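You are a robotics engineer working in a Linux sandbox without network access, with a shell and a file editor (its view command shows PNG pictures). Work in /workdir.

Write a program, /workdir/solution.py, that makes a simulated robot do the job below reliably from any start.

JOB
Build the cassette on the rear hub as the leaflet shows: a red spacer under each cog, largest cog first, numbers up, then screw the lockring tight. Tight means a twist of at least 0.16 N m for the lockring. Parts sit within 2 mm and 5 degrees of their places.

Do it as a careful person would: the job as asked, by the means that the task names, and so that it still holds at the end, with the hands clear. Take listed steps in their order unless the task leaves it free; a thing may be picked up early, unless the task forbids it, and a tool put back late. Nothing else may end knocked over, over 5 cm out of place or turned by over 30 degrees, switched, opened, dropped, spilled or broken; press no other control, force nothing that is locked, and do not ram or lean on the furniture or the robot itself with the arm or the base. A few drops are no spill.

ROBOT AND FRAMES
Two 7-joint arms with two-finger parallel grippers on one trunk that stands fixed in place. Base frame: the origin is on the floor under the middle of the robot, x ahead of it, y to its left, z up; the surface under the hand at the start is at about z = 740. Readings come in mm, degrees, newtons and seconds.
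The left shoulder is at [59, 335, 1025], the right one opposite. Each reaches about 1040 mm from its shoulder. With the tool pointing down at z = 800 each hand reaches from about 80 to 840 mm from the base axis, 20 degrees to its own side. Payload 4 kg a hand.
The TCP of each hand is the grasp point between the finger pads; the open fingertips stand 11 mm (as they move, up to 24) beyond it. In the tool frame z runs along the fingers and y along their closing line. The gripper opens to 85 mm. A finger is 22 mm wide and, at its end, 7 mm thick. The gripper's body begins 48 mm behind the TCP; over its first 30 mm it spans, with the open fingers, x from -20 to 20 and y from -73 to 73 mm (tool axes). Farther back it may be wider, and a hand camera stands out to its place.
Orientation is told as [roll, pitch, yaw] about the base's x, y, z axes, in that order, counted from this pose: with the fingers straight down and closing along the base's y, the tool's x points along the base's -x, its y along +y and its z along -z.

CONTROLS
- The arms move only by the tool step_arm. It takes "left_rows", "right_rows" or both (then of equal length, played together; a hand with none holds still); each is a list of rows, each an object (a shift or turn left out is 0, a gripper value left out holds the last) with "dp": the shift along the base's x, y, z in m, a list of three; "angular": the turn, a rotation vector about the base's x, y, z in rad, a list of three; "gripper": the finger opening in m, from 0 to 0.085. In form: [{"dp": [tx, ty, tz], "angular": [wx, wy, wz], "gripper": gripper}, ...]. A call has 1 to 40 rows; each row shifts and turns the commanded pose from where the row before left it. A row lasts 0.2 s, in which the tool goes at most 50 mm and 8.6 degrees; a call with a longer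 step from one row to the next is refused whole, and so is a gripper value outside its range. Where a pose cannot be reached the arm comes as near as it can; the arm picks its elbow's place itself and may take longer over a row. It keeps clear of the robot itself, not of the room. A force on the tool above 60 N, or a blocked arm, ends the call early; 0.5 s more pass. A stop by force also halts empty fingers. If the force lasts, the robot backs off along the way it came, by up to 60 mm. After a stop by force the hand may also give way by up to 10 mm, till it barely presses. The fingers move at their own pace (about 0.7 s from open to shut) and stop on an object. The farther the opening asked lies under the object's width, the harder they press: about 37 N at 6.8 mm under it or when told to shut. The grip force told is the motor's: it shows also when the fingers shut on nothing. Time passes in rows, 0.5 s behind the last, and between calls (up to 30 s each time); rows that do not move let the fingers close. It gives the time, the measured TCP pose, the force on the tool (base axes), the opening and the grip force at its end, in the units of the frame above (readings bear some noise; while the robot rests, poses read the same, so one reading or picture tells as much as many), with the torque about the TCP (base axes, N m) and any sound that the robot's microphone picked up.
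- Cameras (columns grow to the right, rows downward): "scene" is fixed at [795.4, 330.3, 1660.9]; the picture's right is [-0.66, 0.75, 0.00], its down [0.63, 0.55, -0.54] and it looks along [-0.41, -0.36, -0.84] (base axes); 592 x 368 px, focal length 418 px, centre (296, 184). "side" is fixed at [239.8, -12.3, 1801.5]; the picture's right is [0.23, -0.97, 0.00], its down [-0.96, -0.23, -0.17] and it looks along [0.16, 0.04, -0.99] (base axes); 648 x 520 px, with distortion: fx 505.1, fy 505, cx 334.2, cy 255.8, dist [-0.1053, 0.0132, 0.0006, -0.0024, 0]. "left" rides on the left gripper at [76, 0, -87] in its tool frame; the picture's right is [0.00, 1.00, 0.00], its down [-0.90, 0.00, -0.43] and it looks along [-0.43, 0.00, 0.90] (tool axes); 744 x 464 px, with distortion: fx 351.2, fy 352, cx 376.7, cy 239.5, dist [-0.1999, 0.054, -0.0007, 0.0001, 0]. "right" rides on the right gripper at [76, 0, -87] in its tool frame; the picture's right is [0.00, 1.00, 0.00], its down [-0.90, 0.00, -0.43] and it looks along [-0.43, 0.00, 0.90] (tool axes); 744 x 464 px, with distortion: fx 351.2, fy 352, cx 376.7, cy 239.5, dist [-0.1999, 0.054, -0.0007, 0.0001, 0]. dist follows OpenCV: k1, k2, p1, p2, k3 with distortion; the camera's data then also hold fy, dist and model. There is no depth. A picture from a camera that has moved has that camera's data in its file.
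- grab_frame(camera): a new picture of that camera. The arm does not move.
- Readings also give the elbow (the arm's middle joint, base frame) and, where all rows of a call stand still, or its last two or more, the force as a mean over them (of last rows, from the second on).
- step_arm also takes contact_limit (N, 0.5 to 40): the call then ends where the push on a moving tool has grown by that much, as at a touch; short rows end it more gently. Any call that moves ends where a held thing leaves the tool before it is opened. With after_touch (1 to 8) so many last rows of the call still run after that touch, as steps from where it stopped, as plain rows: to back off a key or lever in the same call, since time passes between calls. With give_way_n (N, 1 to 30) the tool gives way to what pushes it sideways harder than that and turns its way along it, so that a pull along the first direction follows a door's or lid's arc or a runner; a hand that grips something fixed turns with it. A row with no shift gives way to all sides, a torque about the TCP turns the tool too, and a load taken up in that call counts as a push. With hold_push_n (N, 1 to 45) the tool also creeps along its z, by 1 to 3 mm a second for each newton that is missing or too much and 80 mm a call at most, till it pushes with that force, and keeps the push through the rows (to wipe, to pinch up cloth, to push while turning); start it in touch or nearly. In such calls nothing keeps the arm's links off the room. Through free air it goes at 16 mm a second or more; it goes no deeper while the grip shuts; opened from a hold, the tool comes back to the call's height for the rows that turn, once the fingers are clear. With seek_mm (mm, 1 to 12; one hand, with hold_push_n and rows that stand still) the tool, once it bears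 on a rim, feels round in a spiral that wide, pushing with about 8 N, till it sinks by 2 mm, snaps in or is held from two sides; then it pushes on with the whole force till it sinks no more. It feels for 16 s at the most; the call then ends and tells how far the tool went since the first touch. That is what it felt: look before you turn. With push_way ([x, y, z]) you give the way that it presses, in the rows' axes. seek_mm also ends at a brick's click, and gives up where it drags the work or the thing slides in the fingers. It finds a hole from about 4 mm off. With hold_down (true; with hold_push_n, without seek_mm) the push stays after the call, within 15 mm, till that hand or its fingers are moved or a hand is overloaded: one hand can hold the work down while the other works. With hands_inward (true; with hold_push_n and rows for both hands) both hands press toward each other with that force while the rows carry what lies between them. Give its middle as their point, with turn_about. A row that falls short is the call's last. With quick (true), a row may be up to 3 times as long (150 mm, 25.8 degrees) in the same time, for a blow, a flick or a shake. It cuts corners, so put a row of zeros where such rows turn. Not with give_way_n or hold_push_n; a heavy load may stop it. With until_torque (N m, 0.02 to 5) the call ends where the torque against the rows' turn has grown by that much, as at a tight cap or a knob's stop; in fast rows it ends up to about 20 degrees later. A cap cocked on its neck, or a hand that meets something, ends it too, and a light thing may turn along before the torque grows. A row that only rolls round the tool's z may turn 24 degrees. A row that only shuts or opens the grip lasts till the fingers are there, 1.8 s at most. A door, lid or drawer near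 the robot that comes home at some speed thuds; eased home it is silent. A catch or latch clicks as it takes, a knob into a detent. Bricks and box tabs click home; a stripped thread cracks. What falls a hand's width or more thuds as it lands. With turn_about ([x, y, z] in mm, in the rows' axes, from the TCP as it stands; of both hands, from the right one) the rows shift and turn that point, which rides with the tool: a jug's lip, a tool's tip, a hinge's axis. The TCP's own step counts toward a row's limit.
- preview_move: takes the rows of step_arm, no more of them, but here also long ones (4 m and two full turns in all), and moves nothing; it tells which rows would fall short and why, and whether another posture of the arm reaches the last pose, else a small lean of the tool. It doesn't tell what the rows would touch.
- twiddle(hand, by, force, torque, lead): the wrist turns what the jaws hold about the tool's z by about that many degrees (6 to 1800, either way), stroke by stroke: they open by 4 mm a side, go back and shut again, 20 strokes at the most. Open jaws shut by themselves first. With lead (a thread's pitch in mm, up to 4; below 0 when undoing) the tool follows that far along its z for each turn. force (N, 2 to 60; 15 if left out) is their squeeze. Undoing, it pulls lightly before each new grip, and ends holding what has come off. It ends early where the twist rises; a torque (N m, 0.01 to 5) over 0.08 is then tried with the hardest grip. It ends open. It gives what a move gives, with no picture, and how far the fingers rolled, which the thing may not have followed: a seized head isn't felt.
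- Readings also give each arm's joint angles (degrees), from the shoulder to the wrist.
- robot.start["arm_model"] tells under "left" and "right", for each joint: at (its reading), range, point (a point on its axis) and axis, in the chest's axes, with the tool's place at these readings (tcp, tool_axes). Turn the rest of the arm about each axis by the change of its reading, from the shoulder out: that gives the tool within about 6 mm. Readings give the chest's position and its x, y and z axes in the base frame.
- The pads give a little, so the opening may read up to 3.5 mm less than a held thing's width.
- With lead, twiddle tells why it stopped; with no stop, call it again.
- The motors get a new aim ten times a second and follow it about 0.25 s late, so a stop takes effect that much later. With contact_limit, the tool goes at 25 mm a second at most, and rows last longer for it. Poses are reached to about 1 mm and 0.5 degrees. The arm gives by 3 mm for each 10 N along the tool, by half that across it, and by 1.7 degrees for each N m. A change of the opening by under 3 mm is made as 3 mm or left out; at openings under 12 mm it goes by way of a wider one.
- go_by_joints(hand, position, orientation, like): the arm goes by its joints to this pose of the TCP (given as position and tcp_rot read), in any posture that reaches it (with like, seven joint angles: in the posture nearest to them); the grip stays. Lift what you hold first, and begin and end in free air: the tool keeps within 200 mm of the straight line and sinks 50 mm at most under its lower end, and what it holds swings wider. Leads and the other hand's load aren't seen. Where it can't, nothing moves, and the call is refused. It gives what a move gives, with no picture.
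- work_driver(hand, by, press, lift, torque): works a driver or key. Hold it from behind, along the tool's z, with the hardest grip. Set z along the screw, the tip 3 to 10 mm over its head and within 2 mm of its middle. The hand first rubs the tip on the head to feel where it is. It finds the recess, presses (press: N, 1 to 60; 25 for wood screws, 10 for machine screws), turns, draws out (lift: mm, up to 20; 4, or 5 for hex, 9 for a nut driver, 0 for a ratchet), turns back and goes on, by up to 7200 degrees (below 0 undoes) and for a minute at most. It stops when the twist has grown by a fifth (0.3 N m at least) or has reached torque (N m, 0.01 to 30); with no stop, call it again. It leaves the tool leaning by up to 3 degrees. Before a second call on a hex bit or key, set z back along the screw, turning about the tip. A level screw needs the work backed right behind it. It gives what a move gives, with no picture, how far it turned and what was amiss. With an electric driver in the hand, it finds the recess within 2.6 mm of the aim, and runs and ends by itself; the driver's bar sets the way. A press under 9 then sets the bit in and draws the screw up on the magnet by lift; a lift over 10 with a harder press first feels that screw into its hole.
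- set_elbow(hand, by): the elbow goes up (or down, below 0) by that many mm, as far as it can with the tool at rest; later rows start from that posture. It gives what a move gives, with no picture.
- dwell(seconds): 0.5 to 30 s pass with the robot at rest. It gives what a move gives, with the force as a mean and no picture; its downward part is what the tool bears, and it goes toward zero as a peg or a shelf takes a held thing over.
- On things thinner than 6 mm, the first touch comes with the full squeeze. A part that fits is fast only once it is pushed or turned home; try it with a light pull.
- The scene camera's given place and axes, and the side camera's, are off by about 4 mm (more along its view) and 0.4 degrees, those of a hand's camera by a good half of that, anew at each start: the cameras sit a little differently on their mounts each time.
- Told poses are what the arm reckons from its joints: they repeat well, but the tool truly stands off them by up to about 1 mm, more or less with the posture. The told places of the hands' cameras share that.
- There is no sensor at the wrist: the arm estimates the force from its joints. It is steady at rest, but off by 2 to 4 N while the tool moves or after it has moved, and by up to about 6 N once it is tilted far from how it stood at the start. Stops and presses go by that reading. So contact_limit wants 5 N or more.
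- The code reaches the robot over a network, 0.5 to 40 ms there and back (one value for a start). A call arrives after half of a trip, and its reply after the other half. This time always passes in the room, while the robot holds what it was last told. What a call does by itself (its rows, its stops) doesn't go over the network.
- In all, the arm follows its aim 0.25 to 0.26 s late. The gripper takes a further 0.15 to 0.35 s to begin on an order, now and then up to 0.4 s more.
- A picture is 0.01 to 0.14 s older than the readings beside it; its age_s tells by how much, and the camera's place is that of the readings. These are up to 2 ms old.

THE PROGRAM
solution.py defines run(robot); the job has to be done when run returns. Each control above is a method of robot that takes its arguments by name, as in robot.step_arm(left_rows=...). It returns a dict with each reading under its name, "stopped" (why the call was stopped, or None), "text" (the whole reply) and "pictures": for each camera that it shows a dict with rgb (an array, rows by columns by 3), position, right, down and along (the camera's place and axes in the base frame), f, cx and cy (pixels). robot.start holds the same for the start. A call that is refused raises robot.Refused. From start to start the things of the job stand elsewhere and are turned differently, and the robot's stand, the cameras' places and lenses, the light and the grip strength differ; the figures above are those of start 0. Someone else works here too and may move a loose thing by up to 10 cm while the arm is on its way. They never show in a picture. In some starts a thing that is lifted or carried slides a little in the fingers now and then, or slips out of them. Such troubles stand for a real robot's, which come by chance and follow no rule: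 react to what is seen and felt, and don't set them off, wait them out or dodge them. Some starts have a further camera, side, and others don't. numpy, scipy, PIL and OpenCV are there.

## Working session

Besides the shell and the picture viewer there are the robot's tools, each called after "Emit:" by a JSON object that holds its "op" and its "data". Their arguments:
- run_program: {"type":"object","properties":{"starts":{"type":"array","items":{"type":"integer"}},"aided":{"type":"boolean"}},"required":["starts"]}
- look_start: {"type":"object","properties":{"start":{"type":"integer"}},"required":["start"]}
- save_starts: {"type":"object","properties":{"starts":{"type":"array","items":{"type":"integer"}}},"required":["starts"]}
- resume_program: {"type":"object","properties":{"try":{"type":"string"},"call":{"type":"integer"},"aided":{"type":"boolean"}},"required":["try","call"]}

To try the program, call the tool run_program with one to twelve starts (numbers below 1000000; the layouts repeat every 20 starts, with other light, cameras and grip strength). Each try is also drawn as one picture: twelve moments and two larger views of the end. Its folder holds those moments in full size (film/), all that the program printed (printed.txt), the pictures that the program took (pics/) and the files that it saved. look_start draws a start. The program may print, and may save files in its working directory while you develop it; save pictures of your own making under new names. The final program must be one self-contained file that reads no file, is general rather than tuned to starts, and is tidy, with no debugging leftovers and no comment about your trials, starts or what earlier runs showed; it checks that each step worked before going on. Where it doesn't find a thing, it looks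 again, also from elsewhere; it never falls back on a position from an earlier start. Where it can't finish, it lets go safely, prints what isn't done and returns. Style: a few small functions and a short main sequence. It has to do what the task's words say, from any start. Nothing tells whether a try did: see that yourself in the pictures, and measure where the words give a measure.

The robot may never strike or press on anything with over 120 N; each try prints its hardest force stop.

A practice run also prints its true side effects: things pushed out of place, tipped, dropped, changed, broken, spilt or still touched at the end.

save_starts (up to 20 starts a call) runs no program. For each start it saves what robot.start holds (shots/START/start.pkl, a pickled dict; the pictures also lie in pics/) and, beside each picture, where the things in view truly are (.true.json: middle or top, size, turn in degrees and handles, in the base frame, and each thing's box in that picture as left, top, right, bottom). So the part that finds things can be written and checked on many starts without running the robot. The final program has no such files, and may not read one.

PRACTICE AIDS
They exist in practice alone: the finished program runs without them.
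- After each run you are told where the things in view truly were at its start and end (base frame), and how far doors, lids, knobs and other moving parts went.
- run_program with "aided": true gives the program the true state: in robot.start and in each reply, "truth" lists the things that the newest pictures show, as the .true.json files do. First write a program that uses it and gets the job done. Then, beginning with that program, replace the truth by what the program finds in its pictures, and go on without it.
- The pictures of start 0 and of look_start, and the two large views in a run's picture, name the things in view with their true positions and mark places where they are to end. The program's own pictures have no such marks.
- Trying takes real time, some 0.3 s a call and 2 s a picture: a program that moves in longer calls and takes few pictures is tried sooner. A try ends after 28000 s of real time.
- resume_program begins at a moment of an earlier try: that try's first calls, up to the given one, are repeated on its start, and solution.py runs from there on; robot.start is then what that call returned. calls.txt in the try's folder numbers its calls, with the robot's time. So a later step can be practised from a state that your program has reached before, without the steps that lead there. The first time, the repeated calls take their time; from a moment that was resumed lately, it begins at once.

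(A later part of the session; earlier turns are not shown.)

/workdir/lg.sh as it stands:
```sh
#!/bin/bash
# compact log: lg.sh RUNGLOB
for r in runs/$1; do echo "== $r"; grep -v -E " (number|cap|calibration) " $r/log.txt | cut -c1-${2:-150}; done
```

Emit:
{"op": "run_program", "data": {"starts": [2712,2733,2754,2775,2796,2817,2838,2859,2869,2882,2904,2926]}}

```text
start 2712: the program ran to its end; ended at 1068 s after 665 calls; force stops 0; side effects: none; picture: runs/068_start2712/film.png
truly, at the start (base frame, mm): cassette spacer middle [274.0, 157.0, 755.0], turned -90.0 degrees; twenty-one-tooth cog middle [470.0, 136.0, 761.0], turned -90.0 degrees; cassette spacer middle [274.0, 88.0, 755.0], turned -90.0 degrees; nineteen-tooth cog middle [535.0, 40.0, 761.0], turned -90.0 degrees; cassette spacer middle [274.0, 19.0, 755.0], turned -90.0 degrees; seventeen-tooth cog middle [535.0, -138.0, 761.0], turned -90.0 degrees; cassette spacer middle [274.0, -50.0, 755.0], turned -90.0 degrees; sixteen-tooth cog middle [468.0, -240.0, 761.0], turned -90.0 degrees; cassette spacer middle [274.0, -119.0, 755.0], turned -90.0 degrees; fifteen-tooth cog middle [358.0, 148.0, 761.0], turned -85.0 degrees; cassette spacer middle [274.0, -188.0, 755.0], turned -90.0 degrees; fourteen-tooth cog middle [362.0, 53.0, 761.0], turned -90.0 degrees; cassette spacer middle [274.0, -257.0, 755.0], turned -90.0 degrees; thirteen-tooth cog middle [362.0, -153.0, 761.0], turned -90.0 degrees; cassette spacer middle [342.0, -50.0, 755.0], turned -90.0 degrees; twelve-tooth cog middle [358.0, -248.0, 761.0], turned -90.0 degrees
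truly, at the end (base frame, mm): cassette spacer middle [425.0, -50.0, 862.0], turned -87.0 degrees; twenty-one-tooth cog middle [425.0, -50.0, 856.0], turned -91.0 degrees; cassette spacer middle [425.0, -50.0, 871.0], turned -89.0 degrees; nineteen-tooth cog middle [425.0, -49.0, 860.0], turned -90.0 degrees; cassette spacer middle [425.0, -50.0, 880.0], turned -91.0 degrees; seventeen-tooth cog middle [425.0, -50.0, 864.0], turned -90.0 degrees; cassette spacer middle [425.0, -50.0, 884.0], turned -89.0 degrees; sixteen-tooth cog middle [425.0, -49.0, 869.0], turned -89.0 degrees; cassette spacer middle [425.0, -50.0, 875.0], turned -89.0 degrees; fifteen-tooth cog middle [425.0, -50.0, 873.0], turned -90.0 degrees; cassette spacer middle [425.0, -50.0, 867.0], turned -89.0 degrees; fourteen-tooth cog middle [425.0, -50.0, 878.0], turned -90.0 degrees; cassette spacer middle [425.0, -50.0, 858.0], turned -90.0 degrees; thirteen-tooth cog middle [425.0, -50.0, 882.0], turned -90.0 degrees; cassette spacer middle [425.0, -50.0, 853.0], turned -89.0 degrees; twelve-tooth cog middle [425.0, -49.0, 887.0], turned -90.0 degrees
 1058 The cassette is built and the lockring is tight.
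sim 1068 s, real 841 s, 89 pictures {'step_arm': 624, 'go_by_joints': 4, 'grab_frame': 95, 'preview_move': 6, 'twiddle': 75}

start 2733: the program ran to its end; ended at 1109 s after 672 calls; force stops 0; side effects: none; picture: runs/068_start2733/film.png
truly, at the start (base frame, mm): cassette spacer middle [474.0, 107.0, 755.0], turned -90.0 degrees; twenty-one-tooth cog middle [670.0, 86.0, 761.0], turned -90.0 degrees; cassette spacer middle [474.0, 38.0, 755.0], turned -90.0 degrees; nineteen-tooth cog middle [735.0, -10.0, 761.0], turned -90.0 degrees; cassette spacer middle [474.0, -31.0, 755.0], turned -90.0 degrees; seventeen-tooth cog middle [735.0, -188.0, 761.0], turned -90.0 degrees; cassette spacer middle [474.0, -100.0, 755.0], turned -90.0 degrees; sixteen-tooth cog middle [668.0, -290.0, 761.0], turned -90.0 degrees; cassette spacer middle [474.0, -169.0, 755.0], turned -90.0 degrees; fifteen-tooth cog middle [558.0, 98.0, 761.0], turned -90.0 degrees; cassette spacer middle [474.0, -238.0, 755.0], turned -90.0 degrees; fourteen-tooth cog middle [562.0, 3.0, 761.0], turned -90.0 degrees; cassette spacer middle [474.0, -307.0, 755.0], turned -90.0 degrees; thirteen-tooth cog middle [562.0, -203.0, 761.0], turned -90.0 degrees; cassette spacer middle [542.0, -100.0, 755.0], turned -90.0 degrees; twelve-tooth cog middle [558.0, -298.0, 761.0], turned -90.0 degrees
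truly, at the end (base frame, mm): cassette spacer middle [625.0, -100.0, 862.0], turned -87.0 degrees; twenty-one-tooth cog middle [625.0, -99.0, 856.0], turned -90.0 degrees; cassette spacer middle [625.0, -100.0, 871.0], turned -90.0 degrees; nineteen-tooth cog middle [625.0, -100.0, 860.0], turned -90.0 degrees; cassette spacer middle [625.0, -100.0, 880.0], turned -93.0 degrees; seventeen-tooth cog middle [625.0, -100.0, 864.0], turned -90.0 degrees; cassette spacer middle [625.0, -100.0, 884.0], turned -91.0 degrees; sixteen-tooth cog middle [625.0, -100.0, 869.0], turned -91.0 degrees; cassette spacer middle [625.0, -100.0, 875.0], turned -88.0 degrees; fifteen-tooth cog middle [625.0, -99.0, 873.0], turned -90.0 degrees; cassette spacer middle [625.0, -100.0, 867.0], turned -87.0 degrees; fourteen-tooth cog middle [625.0, -100.0, 878.0], turned -90.0 degrees; cassette spacer middle [625.0, -100.0, 858.0], turned -86.0 degrees; thirteen-tooth cog middle [625.0, -99.0, 882.0], turned -91.0 degrees; cassette spacer middle [625.0, -100.0, 853.0], turned -90.0 degrees; twelve-tooth cog middle [625.0, -100.0, 887.0], turned -91.0 degrees
 1102 The cassette is built and the lockring is tight.
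sim 1109 s, real 1094 s, 89 pictures {'step_arm': 868, 'go_by_joints': 5, 'grab_frame': 97, 'preview_move': 6, 'twiddle': 73}

start 2754: the program ran to its end; ended at 1475 s after 802 calls; force stops 0; side effects: none; picture: runs/068_start2754/film.png
truly, at the start (base frame, mm): cassette spacer middle [324.0, 207.0, 755.0], turned -90.0 degrees; twenty-one-tooth cog middle [520.0, 186.0, 761.0], turned -90.0 degrees; cassette spacer middle [324.0, 138.0, 755.0], turned -90.0 degrees; nineteen-tooth cog middle [585.0, 90.0, 761.0], turned -90.0 degrees; cassette spacer middle [324.0, 69.0, 755.0], turned -90.0 degrees; seventeen-tooth cog middle [585.0, -88.0, 761.0], turned -90.0 degrees; cassette spacer middle [324.0, 0.0, 755.0], turned -90.0 degrees; sixteen-tooth cog middle [518.0, -190.0, 761.0], turned -90.0 degrees; cassette spacer middle [324.0, -69.0, 755.0], turned -90.0 degrees; fifteen-tooth cog middle [408.0, 198.0, 761.0], turned -90.0 degrees; cassette spacer middle [324.0, -138.0, 755.0], turned -90.0 degrees; fourteen-tooth cog middle [412.0, 103.0, 761.0], turned -90.0 degrees; cassette spacer middle [324.0, -207.0, 755.0], turned -90.0 degrees; thirteen-tooth cog middle [412.0, -103.0, 761.0], turned -90.0 degrees; cassette spacer middle [392.0, 0.0, 755.0], turned -90.0 degrees; twelve-tooth cog middle [408.0, -198.0, 761.0], turned -90.0 degrees
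truly, at the end (base frame, mm): cassette spacer middle [475.0, 0.0, 862.0], turned -87.0 degrees; twenty-one-tooth cog middle [475.0, 0.0, 856.0], turned -90.0 degrees; cassette spacer middle [475.0, 0.0, 871.0], turned -91.0 degrees; nineteen-tooth cog middle [475.0, 0.0, 860.0], turned -90.0 degrees; cassette spacer middle [475.0, 0.0, 880.0], turned -92.0 degrees; seventeen-tooth cog middle [475.0, 0.0, 864.0], turned -91.0 degrees; cassette spacer middle [475.0, 0.0, 884.0], turned -91.0 degrees; sixteen-tooth cog middle [475.0, 0.0, 869.0], turned -90.0 degrees; cassette spacer middle [475.0, 0.0, 875.0], turned -88.0 degrees; fifteen-tooth cog middle [475.0, 0.0, 873.0], turned -90.0 degrees; cassette spacer middle [475.0, 0.0, 867.0], turned -90.0 degrees; fourteen-tooth cog middle [475.0, 0.0, 878.0], turned -90.0 degrees; cassette spacer middle [475.0, 0.0, 858.0], turned -87.0 degrees; thirteen-tooth cog middle [475.0, 0.0, 882.0], turned -90.0 degrees; cassette spacer middle [475.0, 0.0, 853.0], turned -90.0 degrees; twelve-tooth cog middle [475.0, 0.0, 887.0], turned -90.0 degrees
 1468 The cassette is built and the lockring is tight.
sim 1475 s, real 1051 s, 92 pictures {'step_arm': 711, 'go_by_joints': 9, 'grab_frame': 114, 'preview_move': 6, 'twiddle': 169}

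start 2775: the program ran to its end; ended at 1101 s after 666 calls; force stops 0; side effects: none; picture: runs/068_start2775/film.png
truly, at the start (base frame, mm): cassette spacer middle [424.0, 257.0, 755.0], turned -90.0 degrees; twenty-one-tooth cog middle [620.0, 236.0, 761.0], turned -90.0 degrees; cassette spacer middle [424.0, 188.0, 755.0], turned -90.0 degrees; nineteen-tooth cog middle [685.0, 140.0, 761.0], turned -90.0 degrees; cassette spacer middle [424.0, 119.0, 755.0], turned -90.0 degrees; seventeen-tooth cog middle [685.0, -38.0, 761.0], turned -90.0 degrees; cassette spacer middle [424.0, 50.0, 755.0], turned -90.0 degrees; sixteen-tooth cog middle [617.0, -139.0, 761.0], turned -89.0 degrees; cassette spacer middle [424.0, -19.0, 755.0], turned -90.0 degrees; fifteen-tooth cog middle [508.0, 248.0, 761.0], turned -90.0 degrees; cassette spacer middle [424.0, -88.0, 755.0], turned -90.0 degrees; fourteen-tooth cog middle [512.0, 153.0, 761.0], turned -90.0 degrees; cassette spacer middle [424.0, -157.0, 755.0], turned -90.0 degrees; thirteen-tooth cog middle [512.0, -53.0, 761.0], turned -90.0 degrees; cassette spacer middle [492.0, 50.0, 755.0], turned -90.0 degrees; twelve-tooth cog middle [508.0, -148.0, 761.0], turned -90.0 degrees
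truly, at the end (base frame, mm): cassette spacer middle [575.0, 50.0, 862.0], turned -93.0 degrees; twenty-one-tooth cog middle [575.0, 50.0, 856.0], turned -90.0 degrees; cassette spacer middle [575.0, 50.0, 871.0], turned -91.0 degrees; nineteen-tooth cog middle [575.0, 50.0, 860.0], turned -91.0 degrees; cassette spacer middle [575.0, 50.0, 880.0], turned -90.0 degrees; seventeen-tooth cog middle [575.0, 50.0, 864.0], turned -90.0 degrees; cassette spacer middle [575.0, 50.0, 884.0], turned -92.0 degrees; sixteen-tooth cog middle [575.0, 50.0, 869.0], turned -90.0 degrees; cassette spacer middle [575.0, 50.0, 875.0], turned -91.0 degrees; fifteen-tooth cog middle [575.0, 50.0, 873.0], turned -89.0 degrees; cassette spacer middle [575.0, 50.0, 867.0], turned -92.0 degrees; fourteen-tooth cog middle [575.0, 50.0, 878.0], turned -90.0 degrees; cassette spacer middle [575.0, 50.0, 858.0], turned -89.0 degrees; thirteen-tooth cog middle [575.0, 50.0, 882.0], turned -90.0 degrees; cassette spacer middle [575.0, 50.0, 853.0], turned -90.0 degrees; twelve-tooth cog middle [575.0, 51.0, 887.0], turned -90.0 degrees
 1094 The cassette is built and the lockring is tight.
sim 1101 s, real 1034 s, 92 pictures {'step_arm': 784, 'go_by_joints': 5, 'grab_frame': 98, 'preview_move': 8, 'twiddle': 101}

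start 2796: the program ran to its end; ended at 1435 s after 855 calls; force stops 0; side effects: none; picture: runs/068_start2796/film.png
truly, at the start (base frame, mm): cassette spacer middle [424.0, 207.0, 755.0], turned -90.0 degrees; twenty-one-tooth cog middle [620.0, 186.0, 761.0], turned -90.0 degrees; cassette spacer middle [424.0, 138.0, 755.0], turned -90.0 degrees; nineteen-tooth cog middle [685.0, 90.0, 761.0], turned -90.0 degrees; cassette spacer middle [424.0, 69.0, 755.0], turned -90.0 degrees; seventeen-tooth cog middle [685.0, -88.0, 761.0], turned -90.0 degrees; cassette spacer middle [424.0, 0.0, 755.0], turned -90.0 degrees; sixteen-tooth cog middle [618.0, -190.0, 761.0], turned -90.0 degrees; cassette spacer middle [424.0, -69.0, 755.0], turned -90.0 degrees; fifteen-tooth cog middle [508.0, 198.0, 761.0], turned -90.0 degrees; cassette spacer middle [424.0, -138.0, 755.0], turned -90.0 degrees; fourteen-tooth cog middle [512.0, 103.0, 761.0], turned -90.0 degrees; cassette spacer middle [424.0, -207.0, 755.0], turned -90.0 degrees; thirteen-tooth cog middle [512.0, -103.0, 761.0], turned -90.0 degrees; cassette spacer middle [492.0, 0.0, 755.0], turned -90.0 degrees; twelve-tooth cog middle [508.0, -198.0, 761.0], turned -90.0 degrees
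truly, at the end (base frame, mm): cassette spacer middle [575.0, 0.0, 862.0], turned -92.0 degrees; twenty-one-tooth cog middle [575.0, 0.0, 856.0], turned -89.0 degrees; cassette spacer middle [575.0, 0.0, 871.0], turned -90.0 degrees; nineteen-tooth cog middle [575.0, 0.0, 860.0], turned -90.0 degrees; cassette spacer middle [575.0, 0.0, 880.0], turned -91.0 degrees; seventeen-tooth cog middle [575.0, 0.0, 864.0], turned -91.0 degrees; cassette spacer middle [575.0, 0.0, 884.0], turned -89.0 degrees; sixteen-tooth cog middle [575.0, 0.0, 869.0], turned -89.0 degrees; cassette spacer middle [575.0, 0.0, 875.0], turned -91.0 degrees; fifteen-tooth cog middle [575.0, 0.0, 873.0], turned -90.0 degrees; cassette spacer middle [575.0, 0.0, 867.0], turned -91.0 degrees; fourteen-tooth cog middle [575.0, 0.0, 878.0], turned -90.0 degrees; cassette spacer middle [575.0, 0.0, 858.0], turned -89.0 degrees; thirteen-tooth cog middle [575.0, 0.0, 882.0], turned -90.0 degrees; cassette spacer middle [575.0, 0.0, 853.0], turned -90.0 degrees; twelve-tooth cog middle [575.0, 0.0, 887.0], turned -90.0 degrees
  263 19T cog: it slipped out of the fingers
  368 spacer 3: it is not seen in the fingers
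  904 lockring: the grasp missed
  943 lockring: the grasp missed
  977 lockring: the grasp missed
 1428 The cassette is built and the lockring is tight.
sim 1435 s, real 1115 s, 135 pictures {'step_arm': 792, 'grab_frame': 148, 'go_by_joints': 4, 'preview_move': 9, 'twiddle': 97}

start 2817: the program ran to its end; ended at 571 s after 333 calls; force stops 0; side effects: none; picture: runs/068_start2817/film.png
truly, at the start (base frame, mm): cassette spacer middle [374.0, 157.0, 755.0], turned -90.0 degrees; twenty-one-tooth cog middle [570.0, 136.0, 761.0], turned -90.0 degrees; cassette spacer middle [374.0, 88.0, 755.0], turned -90.0 degrees; nineteen-tooth cog middle [635.0, 40.0, 761.0], turned -90.0 degrees; cassette spacer middle [374.0, 19.0, 755.0], turned -90.0 degrees; seventeen-tooth cog middle [635.0, -138.0, 761.0], turned -90.0 degrees; cassette spacer middle [374.0, -50.0, 755.0], turned -90.0 degrees; sixteen-tooth cog middle [568.0, -240.0, 761.0], turned -90.0 degrees; cassette spacer middle [374.0, -119.0, 755.0], turned -90.0 degrees; fifteen-tooth cog middle [458.0, 148.0, 761.0], turned -90.0 degrees; cassette spacer middle [374.0, -188.0, 755.0], turned -90.0 degrees; fourteen-tooth cog middle [462.0, 53.0, 761.0], turned -90.0 degrees; cassette spacer middle [374.0, -257.0, 755.0], turned -90.0 degrees; thirteen-tooth cog middle [462.0, -153.0, 761.0], turned -90.0 degrees; cassette spacer middle [442.0, -50.0, 755.0], turned -90.0 degrees; twelve-tooth cog middle [458.0, -248.0, 761.0], turned -90.0 degrees
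truly, at the end (base frame, mm): cassette spacer middle [374.0, 157.0, 755.0], turned -90.0 degrees; twenty-one-tooth cog middle [523.0, -52.0, 887.0], turned -91.0 degrees; cassette spacer middle [374.0, 88.0, 755.0], turned -90.0 degrees; nineteen-tooth cog middle [635.0, 40.0, 761.0], turned -90.0 degrees; cassette spacer middle [374.0, 19.0, 755.0], turned -90.0 degrees; seventeen-tooth cog middle [635.0, -138.0, 761.0], turned -90.0 degrees; cassette spacer middle [374.0, -50.0, 755.0], turned -90.0 degrees; sixteen-tooth cog middle [568.0, -240.0, 761.0], turned -90.0 degrees; cassette spacer middle [374.0, -119.0, 755.0], turned -90.0 degrees; fifteen-tooth cog middle [458.0, 148.0, 761.0], turned -90.0 degrees; cassette spacer middle [374.0, -188.0, 755.0], turned -90.0 degrees; fourteen-tooth cog middle [462.0, 53.0, 761.0], turned -90.0 degrees; cassette spacer middle [374.0, -257.0, 755.0], turned -90.0 degrees; thirteen-tooth cog middle [462.0, -153.0, 761.0], turned -90.0 degrees; cassette spacer middle [525.0, -50.0, 853.0], turned -90.0 degrees; twelve-tooth cog middle [458.0, -248.0, 761.0], turned -90.0 degrees
  194 21T cog: it is not seen in the fingers
  238 21T cog: the grasp missed
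  268 21T cog: the grasp missed
  302 21T cog: the grasp missed
  328 21T cog: the grasp missed
  355 21T cog: the grasp missed
  386 21T cog: the grasp missed
  424 21T cog: the grasp missed
  451 21T cog: it is not where it was seen
  486 21T cog: the grasp missed
  524 21T cog: the grasp missed
  560 21T cog: the grasp missed
  566 Not done, as the 21T cog could not be put on: 21T cog, spacer 2, 19T cog, spacer 3, 17T cog, spacer 4, 16T cog, spacer 5, 15T cog, spacer 6, 14T cog, spacer 7, 13T cog, spacer 8, 12T cog, lockring, tightening.
sim 571 s, real 395 s, 77 pictures {'step_arm': 220, 'go_by_joints': 10, 'grab_frame': 88, 'preview_move': 7}

start 2838: the program ran to its end; ended at 1015 s after 648 calls; force stops 0; side effects: none; picture: runs/068_start2838/film.png
truly, at the start (base frame, mm): cassette spacer middle [424.0, 157.0, 755.0], turned -90.0 degrees; twenty-one-tooth cog middle [620.0, 136.0, 761.0], turned -90.0 degrees; cassette spacer middle [424.0, 88.0, 755.0], turned -90.0 degrees; nineteen-tooth cog middle [685.0, 40.0, 761.0], turned -90.0 degrees; cassette spacer middle [425.0, 19.0, 755.0], turned -92.0 degrees; seventeen-tooth cog middle [685.0, -138.0, 761.0], turned -90.0 degrees; cassette spacer middle [424.0, -50.0, 755.0], turned -90.0 degrees; sixteen-tooth cog middle [618.0, -240.0, 761.0], turned -90.0 degrees; cassette spacer middle [424.0, -119.0, 755.0], turned -90.0 degrees; fifteen-tooth cog middle [508.0, 148.0, 761.0], turned -90.0 degrees; cassette spacer middle [424.0, -188.0, 755.0], turned -90.0 degrees; fourteen-tooth cog middle [512.0, 53.0, 761.0], turned -90.0 degrees; cassette spacer middle [424.0, -257.0, 755.0], turned -90.0 degrees; thirteen-tooth cog middle [512.0, -153.0, 761.0], turned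 -90.0 degrees; cassette spacer middle [492.0, -50.0, 755.0], turned -90.0 degrees; twelve-tooth cog middle [508.0, -248.0, 761.0], turned -90.0 degrees
truly, at the end (base frame, mm): cassette spacer middle [575.0, -50.0, 862.0], turned -89.0 degrees; twenty-one-tooth cog middle [575.0, -50.0, 856.0], turned -92.0 degrees; cassette spacer middle [575.0, -50.0, 871.0], turned -89.0 degrees; nineteen-tooth cog middle [575.0, -49.0, 860.0], turned -90.0 degrees; cassette spacer middle [575.0, -50.0, 880.0], turned -92.0 degrees; seventeen-tooth cog middle [575.0, -50.0, 864.0], turned -89.0 degrees; cassette spacer middle [575.0, -50.0, 884.0], turned -90.0 degrees; sixteen-tooth cog middle [575.0, -50.0, 869.0], turned -90.0 degrees; cassette spacer middle [575.0, -50.0, 875.0], turned -90.0 degrees; fifteen-tooth cog middle [575.0, -50.0, 873.0], turned -90.0 degrees; cassette spacer middle [575.0, -50.0, 867.0], turned -90.0 degrees; fourteen-tooth cog middle [575.0, -49.0, 878.0], turned -90.0 degrees; cassette spacer middle [575.0, -50.0, 858.0], turned -88.0 degrees; thirteen-tooth cog middle [575.0, -50.0, 882.0], turned -90.0 degrees; cassette spacer middle [575.0, -50.0, 853.0], turned -90.0 degrees; twelve-tooth cog middle [575.0, -50.0, 887.0], turned -90.0 degrees
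 1008 The cassette is built and the lockring is tight.
sim 1015 s, real 837 s, 87 pictures {'step_arm': 601, 'grab_frame': 111, 'go_by_joints': 2, 'preview_move': 6, 'twiddle': 79}

start 2859: the program ran to its end; ended at 1099 s after 688 calls; force stops 0; side effects: none; picture: runs/068_start2859/film.png
truly, at the start (base frame, mm): cassette spacer middle [374.0, 257.0, 755.0], turned -90.0 degrees; twenty-one-tooth cog middle [570.0, 236.0, 761.0], turned -90.0 degrees; cassette spacer middle [374.0, 188.0, 755.0], turned -90.0 degrees; nineteen-tooth cog middle [635.0, 140.0, 761.0], turned -90.0 degrees; cassette spacer middle [374.0, 119.0, 755.0], turned -90.0 degrees; seventeen-tooth cog middle [635.0, -38.0, 761.0], turned -90.0 degrees; cassette spacer middle [374.0, 50.0, 755.0], turned -90.0 degrees; sixteen-tooth cog middle [568.0, -140.0, 761.0], turned -90.0 degrees; cassette spacer middle [374.0, -19.0, 755.0], turned -90.0 degrees; fifteen-tooth cog middle [458.0, 248.0, 761.0], turned -90.0 degrees; cassette spacer middle [374.0, -88.0, 755.0], turned -90.0 degrees; fourteen-tooth cog middle [462.0, 153.0, 761.0], turned -90.0 degrees; cassette spacer middle [374.0, -157.0, 755.0], turned -90.0 degrees; thirteen-tooth cog middle [462.0, -53.0, 761.0], turned -90.0 degrees; cassette spacer middle [442.0, 50.0, 755.0], turned -90.0 degrees; twelve-tooth cog middle [458.0, -148.0, 761.0], turned -90.0 degrees
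truly, at the end (base frame, mm): cassette spacer middle [525.0, 50.0, 862.0], turned -93.0 degrees; twenty-one-tooth cog middle [525.0, 50.0, 856.0], turned -91.0 degrees; cassette spacer middle [525.0, 50.0, 871.0], turned -91.0 degrees; nineteen-tooth cog middle [525.0, 50.0, 860.0], turned -91.0 degrees; cassette spacer middle [525.0, 50.0, 880.0], turned -90.0 degrees; seventeen-tooth cog middle [525.0, 50.0, 864.0], turned -90.0 degrees; cassette spacer middle [525.0, 50.0, 884.0], turned -88.0 degrees; sixteen-tooth cog middle [525.0, 50.0, 869.0], turned -90.0 degrees; cassette spacer middle [525.0, 50.0, 875.0], turned -91.0 degrees; fifteen-tooth cog middle [525.0, 50.0, 873.0], turned -90.0 degrees; cassette spacer middle [525.0, 50.0, 867.0], turned -88.0 degrees; fourteen-tooth cog middle [525.0, 51.0, 878.0], turned -90.0 degrees; cassette spacer middle [525.0, 50.0, 858.0], turned -92.0 degrees; thirteen-tooth cog middle [525.0, 50.0, 882.0], turned -90.0 degrees; cassette spacer middle [525.0, 50.0, 853.0], turned -90.0 degrees; twelve-tooth cog middle [525.0, 50.0, 887.0], turned -130.0 degrees
  636 spacer 8: it slipped out of the fingers
 1092 The cassette is built and the lockring is tight.
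sim 1099 s, real 914 s, 97 pictures {'step_arm': 668, 'go_by_joints': 7, 'grab_frame': 101, 'preview_move': 6, 'twiddle': 90}

start 2869: the program ran to its end; ended at 1052 s after 679 calls; force stops 0; side effects: none; picture: runs/068_start2869/film.png
truly, at the start (base frame, mm): cassette spacer middle [374.0, 207.0, 755.0], turned -90.0 degrees; twenty-one-tooth cog middle [570.0, 186.0, 761.0], turned -90.0 degrees; cassette spacer middle [374.0, 138.0, 755.0], turned -90.0 degrees; nineteen-tooth cog middle [635.0, 90.0, 761.0], turned -90.0 degrees; cassette spacer middle [374.0, 69.0, 755.0], turned -90.0 degrees; seventeen-tooth cog middle [635.0, -88.0, 761.0], turned -90.0 degrees; cassette spacer middle [374.0, 0.0, 755.0], turned -90.0 degrees; sixteen-tooth cog middle [568.0, -190.0, 761.0], turned -90.0 degrees; cassette spacer middle [374.0, -69.0, 755.0], turned -90.0 degrees; fifteen-tooth cog middle [457.0, 198.0, 761.0], turned -84.0 degrees; cassette spacer middle [374.0, -138.0, 755.0], turned -90.0 degrees; fourteen-tooth cog middle [462.0, 103.0, 761.0], turned -90.0 degrees; cassette spacer middle [374.0, -207.0, 755.0], turned -90.0 degrees; thirteen-tooth cog middle [462.0, -103.0, 761.0], turned -90.0 degrees; cassette spacer middle [442.0, 0.0, 755.0], turned -90.0 degrees; twelve-tooth cog middle [458.0, -198.0, 761.0], turned -90.0 degrees
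truly, at the end (base frame, mm): cassette spacer middle [525.0, 0.0, 862.0], turned -91.0 degrees; twenty-one-tooth cog middle [525.0, 1.0, 856.0], turned -91.0 degrees; cassette spacer middle [525.0, 0.0, 871.0], turned -90.0 degrees; nineteen-tooth cog middle [525.0, 0.0, 860.0], turned -91.0 degrees; cassette spacer middle [525.0, 0.0, 880.0], turned -90.0 degrees; seventeen-tooth cog middle [525.0, 1.0, 864.0], turned -90.0 degrees; cassette spacer middle [525.0, 0.0, 884.0], turned -90.0 degrees; sixteen-tooth cog middle [525.0, 0.0, 869.0], turned -90.0 degrees; cassette spacer middle [525.0, 0.0, 875.0], turned -92.0 degrees; fifteen-tooth cog middle [525.0, 0.0, 873.0], turned -90.0 degrees; cassette spacer middle [525.0, 0.0, 867.0], turned -89.0 degrees; fourteen-tooth cog middle [525.0, 1.0, 878.0], turned -90.0 degrees; cassette spacer middle [525.0, 0.0, 858.0], turned -89.0 degrees; thirteen-tooth cog middle [525.0, 0.0, 882.0], turned -89.0 degrees; cassette spacer middle [525.0, 0.0, 853.0], turned -90.0 degrees; twelve-tooth cog middle [525.0, 0.0, 887.0], turned -89.0 degrees
 1045 The cassette is built and the lockring is tight.
sim 1052 s, real 862 s, 94 pictures {'step_arm': 632, 'grab_frame': 101, 'go_by_joints': 3, 'preview_move': 5, 'twiddle': 74}

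start 2882: the program ran to its end; ended at 1075 s after 662 calls; force stops 0; side effects: none; picture: runs/068_start2882/film.png
truly, at the start (base frame, mm): cassette spacer middle [474.0, 257.0, 755.0], turned -90.0 degrees; twenty-one-tooth cog middle [670.0, 236.0, 761.0], turned -90.0 degrees; cassette spacer middle [474.0, 188.0, 755.0], turned -90.0 degrees; nineteen-tooth cog middle [735.0, 140.0, 761.0], turned -90.0 degrees; cassette spacer middle [474.0, 119.0, 755.0], turned -90.0 degrees; seventeen-tooth cog middle [735.0, -38.0, 761.0], turned -90.0 degrees; cassette spacer middle [474.0, 50.0, 755.0], turned -90.0 degrees; sixteen-tooth cog middle [668.0, -140.0, 761.0], turned -90.0 degrees; cassette spacer middle [474.0, -19.0, 755.0], turned -90.0 degrees; fifteen-tooth cog middle [558.0, 248.0, 761.0], turned -90.0 degrees; cassette spacer middle [474.0, -88.0, 755.0], turned -90.0 degrees; fourteen-tooth cog middle [562.0, 153.0, 761.0], turned -90.0 degrees; cassette spacer middle [474.0, -157.0, 755.0], turned -90.0 degrees; thirteen-tooth cog middle [562.0, -53.0, 761.0], turned -90.0 degrees; cassette spacer middle [542.0, 51.0, 755.0], turned -91.0 degrees; twelve-tooth cog middle [558.0, -148.0, 761.0], turned -90.0 degrees
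truly, at the end (base frame, mm): cassette spacer middle [625.0, 50.0, 862.0], turned -92.0 degrees; twenty-one-tooth cog middle [625.0, 50.0, 856.0], turned -90.0 degrees; cassette spacer middle [625.0, 50.0, 871.0], turned -95.0 degrees; nineteen-tooth cog middle [625.0, 50.0, 860.0], turned -90.0 degrees; cassette spacer middle [625.0, 50.0, 880.0], turned -92.0 degrees; seventeen-tooth cog middle [625.0, 50.0, 864.0], turned -90.0 degrees; cassette spacer middle [625.0, 50.0, 884.0], turned -89.0 degrees; sixteen-tooth cog middle [625.0, 50.0, 869.0], turned -90.0 degrees; cassette spacer middle [625.0, 50.0, 875.0], turned -90.0 degrees; fifteen-tooth cog middle [625.0, 50.0, 873.0], turned -90.0 degrees; cassette spacer middle [625.0, 50.0, 867.0], turned -90.0 degrees; fourteen-tooth cog middle [625.0, 50.0, 878.0], turned -89.0 degrees; cassette spacer middle [625.0, 50.0, 858.0], turned -89.0 degrees; thirteen-tooth cog middle [625.0, 50.0, 882.0], turned -89.0 degrees; cassette spacer middle [625.0, 50.0, 853.0], turned -91.0 degrees; twelve-tooth cog middle [625.0, 50.0, 887.0], turned -90.0 degrees
 1068 The cassette is built and the lockring is tight.
sim 1075 s, real 1054 s, 91 pictures {'step_arm': 829, 'grab_frame': 98, 'go_by_joints': 3, 'preview_move': 10, 'twiddle': 77}

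start 2904: the program ran to its end; ended at 1077 s after 667 calls; force stops 0; side effects: none; picture: runs/068_start2904/film.png
truly, at the start (base frame, mm): cassette spacer middle [274.0, 157.0, 755.0], turned -90.0 degrees; twenty-one-tooth cog middle [470.0, 136.0, 761.0], turned -90.0 degrees; cassette spacer middle [274.0, 88.0, 755.0], turned -90.0 degrees; nineteen-tooth cog middle [535.0, 40.0, 761.0], turned -90.0 degrees; cassette spacer middle [274.0, 19.0, 755.0], turned -90.0 degrees; seventeen-tooth cog middle [535.0, -138.0, 761.0], turned -90.0 degrees; cassette spacer middle [274.0, -50.0, 755.0], turned -90.0 degrees; sixteen-tooth cog middle [468.0, -240.0, 761.0], turned -90.0 degrees; cassette spacer middle [274.0, -119.0, 755.0], turned -90.0 degrees; fifteen-tooth cog middle [358.0, 148.0, 761.0], turned -90.0 degrees; cassette spacer middle [274.0, -188.0, 755.0], turned -90.0 degrees; fourteen-tooth cog middle [363.0, 53.0, 761.0], turned -91.0 degrees; cassette spacer middle [274.0, -257.0, 755.0], turned -90.0 degrees; thirteen-tooth cog middle [362.0, -153.0, 761.0], turned -90.0 degrees; cassette spacer middle [342.0, -50.0, 755.0], turned -90.0 degrees; twelve-tooth cog middle [358.0, -248.0, 761.0], turned -90.0 degrees
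truly, at the end (base frame, mm): cassette spacer middle [425.0, -50.0, 862.0], turned -90.0 degrees; twenty-one-tooth cog middle [425.0, -50.0, 856.0], turned -91.0 degrees; cassette spacer middle [425.0, -50.0, 871.0], turned -89.0 degrees; nineteen-tooth cog middle [425.0, -50.0, 860.0], turned -90.0 degrees; cassette spacer middle [425.0, -50.0, 880.0], turned -90.0 degrees; seventeen-tooth cog middle [425.0, -50.0, 864.0], turned -89.0 degrees; cassette spacer middle [425.0, -50.0, 884.0], turned -91.0 degrees; sixteen-tooth cog middle [425.0, -50.0, 869.0], turned -89.0 degrees; cassette spacer middle [425.0, -50.0, 875.0], turned -88.0 degrees; fifteen-tooth cog middle [425.0, -50.0, 873.0], turned -91.0 degrees; cassette spacer middle [425.0, -50.0, 867.0], turned -88.0 degrees; fourteen-tooth cog middle [425.0, -50.0, 878.0], turned -90.0 degrees; cassette spacer middle [425.0, -50.0, 858.0], turned -91.0 degrees; thirteen-tooth cog middle [425.0, -50.0, 882.0], turned -90.0 degrees; cassette spacer middle [425.0, -50.0, 853.0], turned -91.0 degrees; twelve-tooth cog middle [425.0, -50.0, 887.0], turned -90.0 degrees
 1070 The cassette is built and the lockring is tight.
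sim 1077 s, real 1071 s, 91 pictures {'step_arm': 827, 'go_by_joints': 3, 'grab_frame': 113, 'preview_move': 9, 'twiddle': 74}

start 2926: the program ran to its end; ended at 1086 s after 654 calls; force stops 0; side effects: none; picture: runs/068_start2926/film.png
truly, at the start (base frame, mm): cassette spacer middle [274.0, 257.0, 755.0], turned -90.0 degrees; twenty-one-tooth cog middle [470.0, 236.0, 761.0], turned -90.0 degrees; cassette spacer middle [274.0, 188.0, 755.0], turned -90.0 degrees; nineteen-tooth cog middle [535.0, 140.0, 761.0], turned -90.0 degrees; cassette spacer middle [274.0, 119.0, 755.0], turned -90.0 degrees; seventeen-tooth cog middle [535.0, -38.0, 761.0], turned -90.0 degrees; cassette spacer middle [274.0, 50.0, 755.0], turned -90.0 degrees; sixteen-tooth cog middle [468.0, -140.0, 761.0], turned -90.0 degrees; cassette spacer middle [274.0, -19.0, 755.0], turned -90.0 degrees; fifteen-tooth cog middle [358.0, 248.0, 761.0], turned -90.0 degrees; cassette spacer middle [274.0, -88.0, 755.0], turned -90.0 degrees; fourteen-tooth cog middle [362.0, 153.0, 761.0], turned -90.0 degrees; cassette spacer middle [274.0, -157.0, 755.0], turned -90.0 degrees; thirteen-tooth cog middle [362.0, -53.0, 761.0], turned -90.0 degrees; cassette spacer middle [342.0, 50.0, 755.0], turned -90.0 degrees; twelve-tooth cog middle [358.0, -148.0, 761.0], turned -90.0 degrees
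truly, at the end (base frame, mm): cassette spacer middle [425.0, 50.0, 858.0], turned -87.0 degrees; twenty-one-tooth cog middle [425.0, 50.0, 856.0], turned -90.0 degrees; cassette spacer middle [425.0, 50.0, 871.0], turned -90.0 degrees; nineteen-tooth cog middle [425.0, 50.0, 860.0], turned -89.0 degrees; cassette spacer middle [425.0, 50.0, 880.0], turned -88.0 degrees; seventeen-tooth cog middle [425.0, 50.0, 864.0], turned -91.0 degrees; cassette spacer middle [425.0, 50.0, 884.0], turned -88.0 degrees; sixteen-tooth cog middle [425.0, 50.0, 869.0], turned -90.0 degrees; cassette spacer middle [425.0, 50.0, 875.0], turned -88.0 degrees; fifteen-tooth cog middle [425.0, 50.0, 873.0], turned -89.0 degrees; cassette spacer middle [425.0, 50.0, 867.0], turned -89.0 degrees; fourteen-tooth cog middle [425.0, 50.0, 878.0], turned -90.0 degrees; cassette spacer middle [425.0, 50.0, 862.0], turned -91.0 degrees; thirteen-tooth cog middle [425.0, 50.0, 882.0], turned -90.0 degrees; cassette spacer middle [425.0, 50.0, 853.0], turned -90.0 degrees; twelve-tooth cog middle [425.0, 51.0, 887.0], turned -90.0 degrees
 1079 The cassette is built and the lockring is tight.
sim 1086 s, real 889 s, 89 pictures {'step_arm': 618, 'grab_frame': 100, 'go_by_joints': 4, 'preview_move': 6, 'twiddle': 116}
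```

```bash
cd /workdir && ls runs | tail -5 && ./lg.sh 'runs/068*' 200 | head -300
```

```text
068_start2859
068_start2869
068_start2882
068_start2904
068_start2926
== runs/runs/068*grep: runs/runs/068*/log.txt: No such file or directory
```

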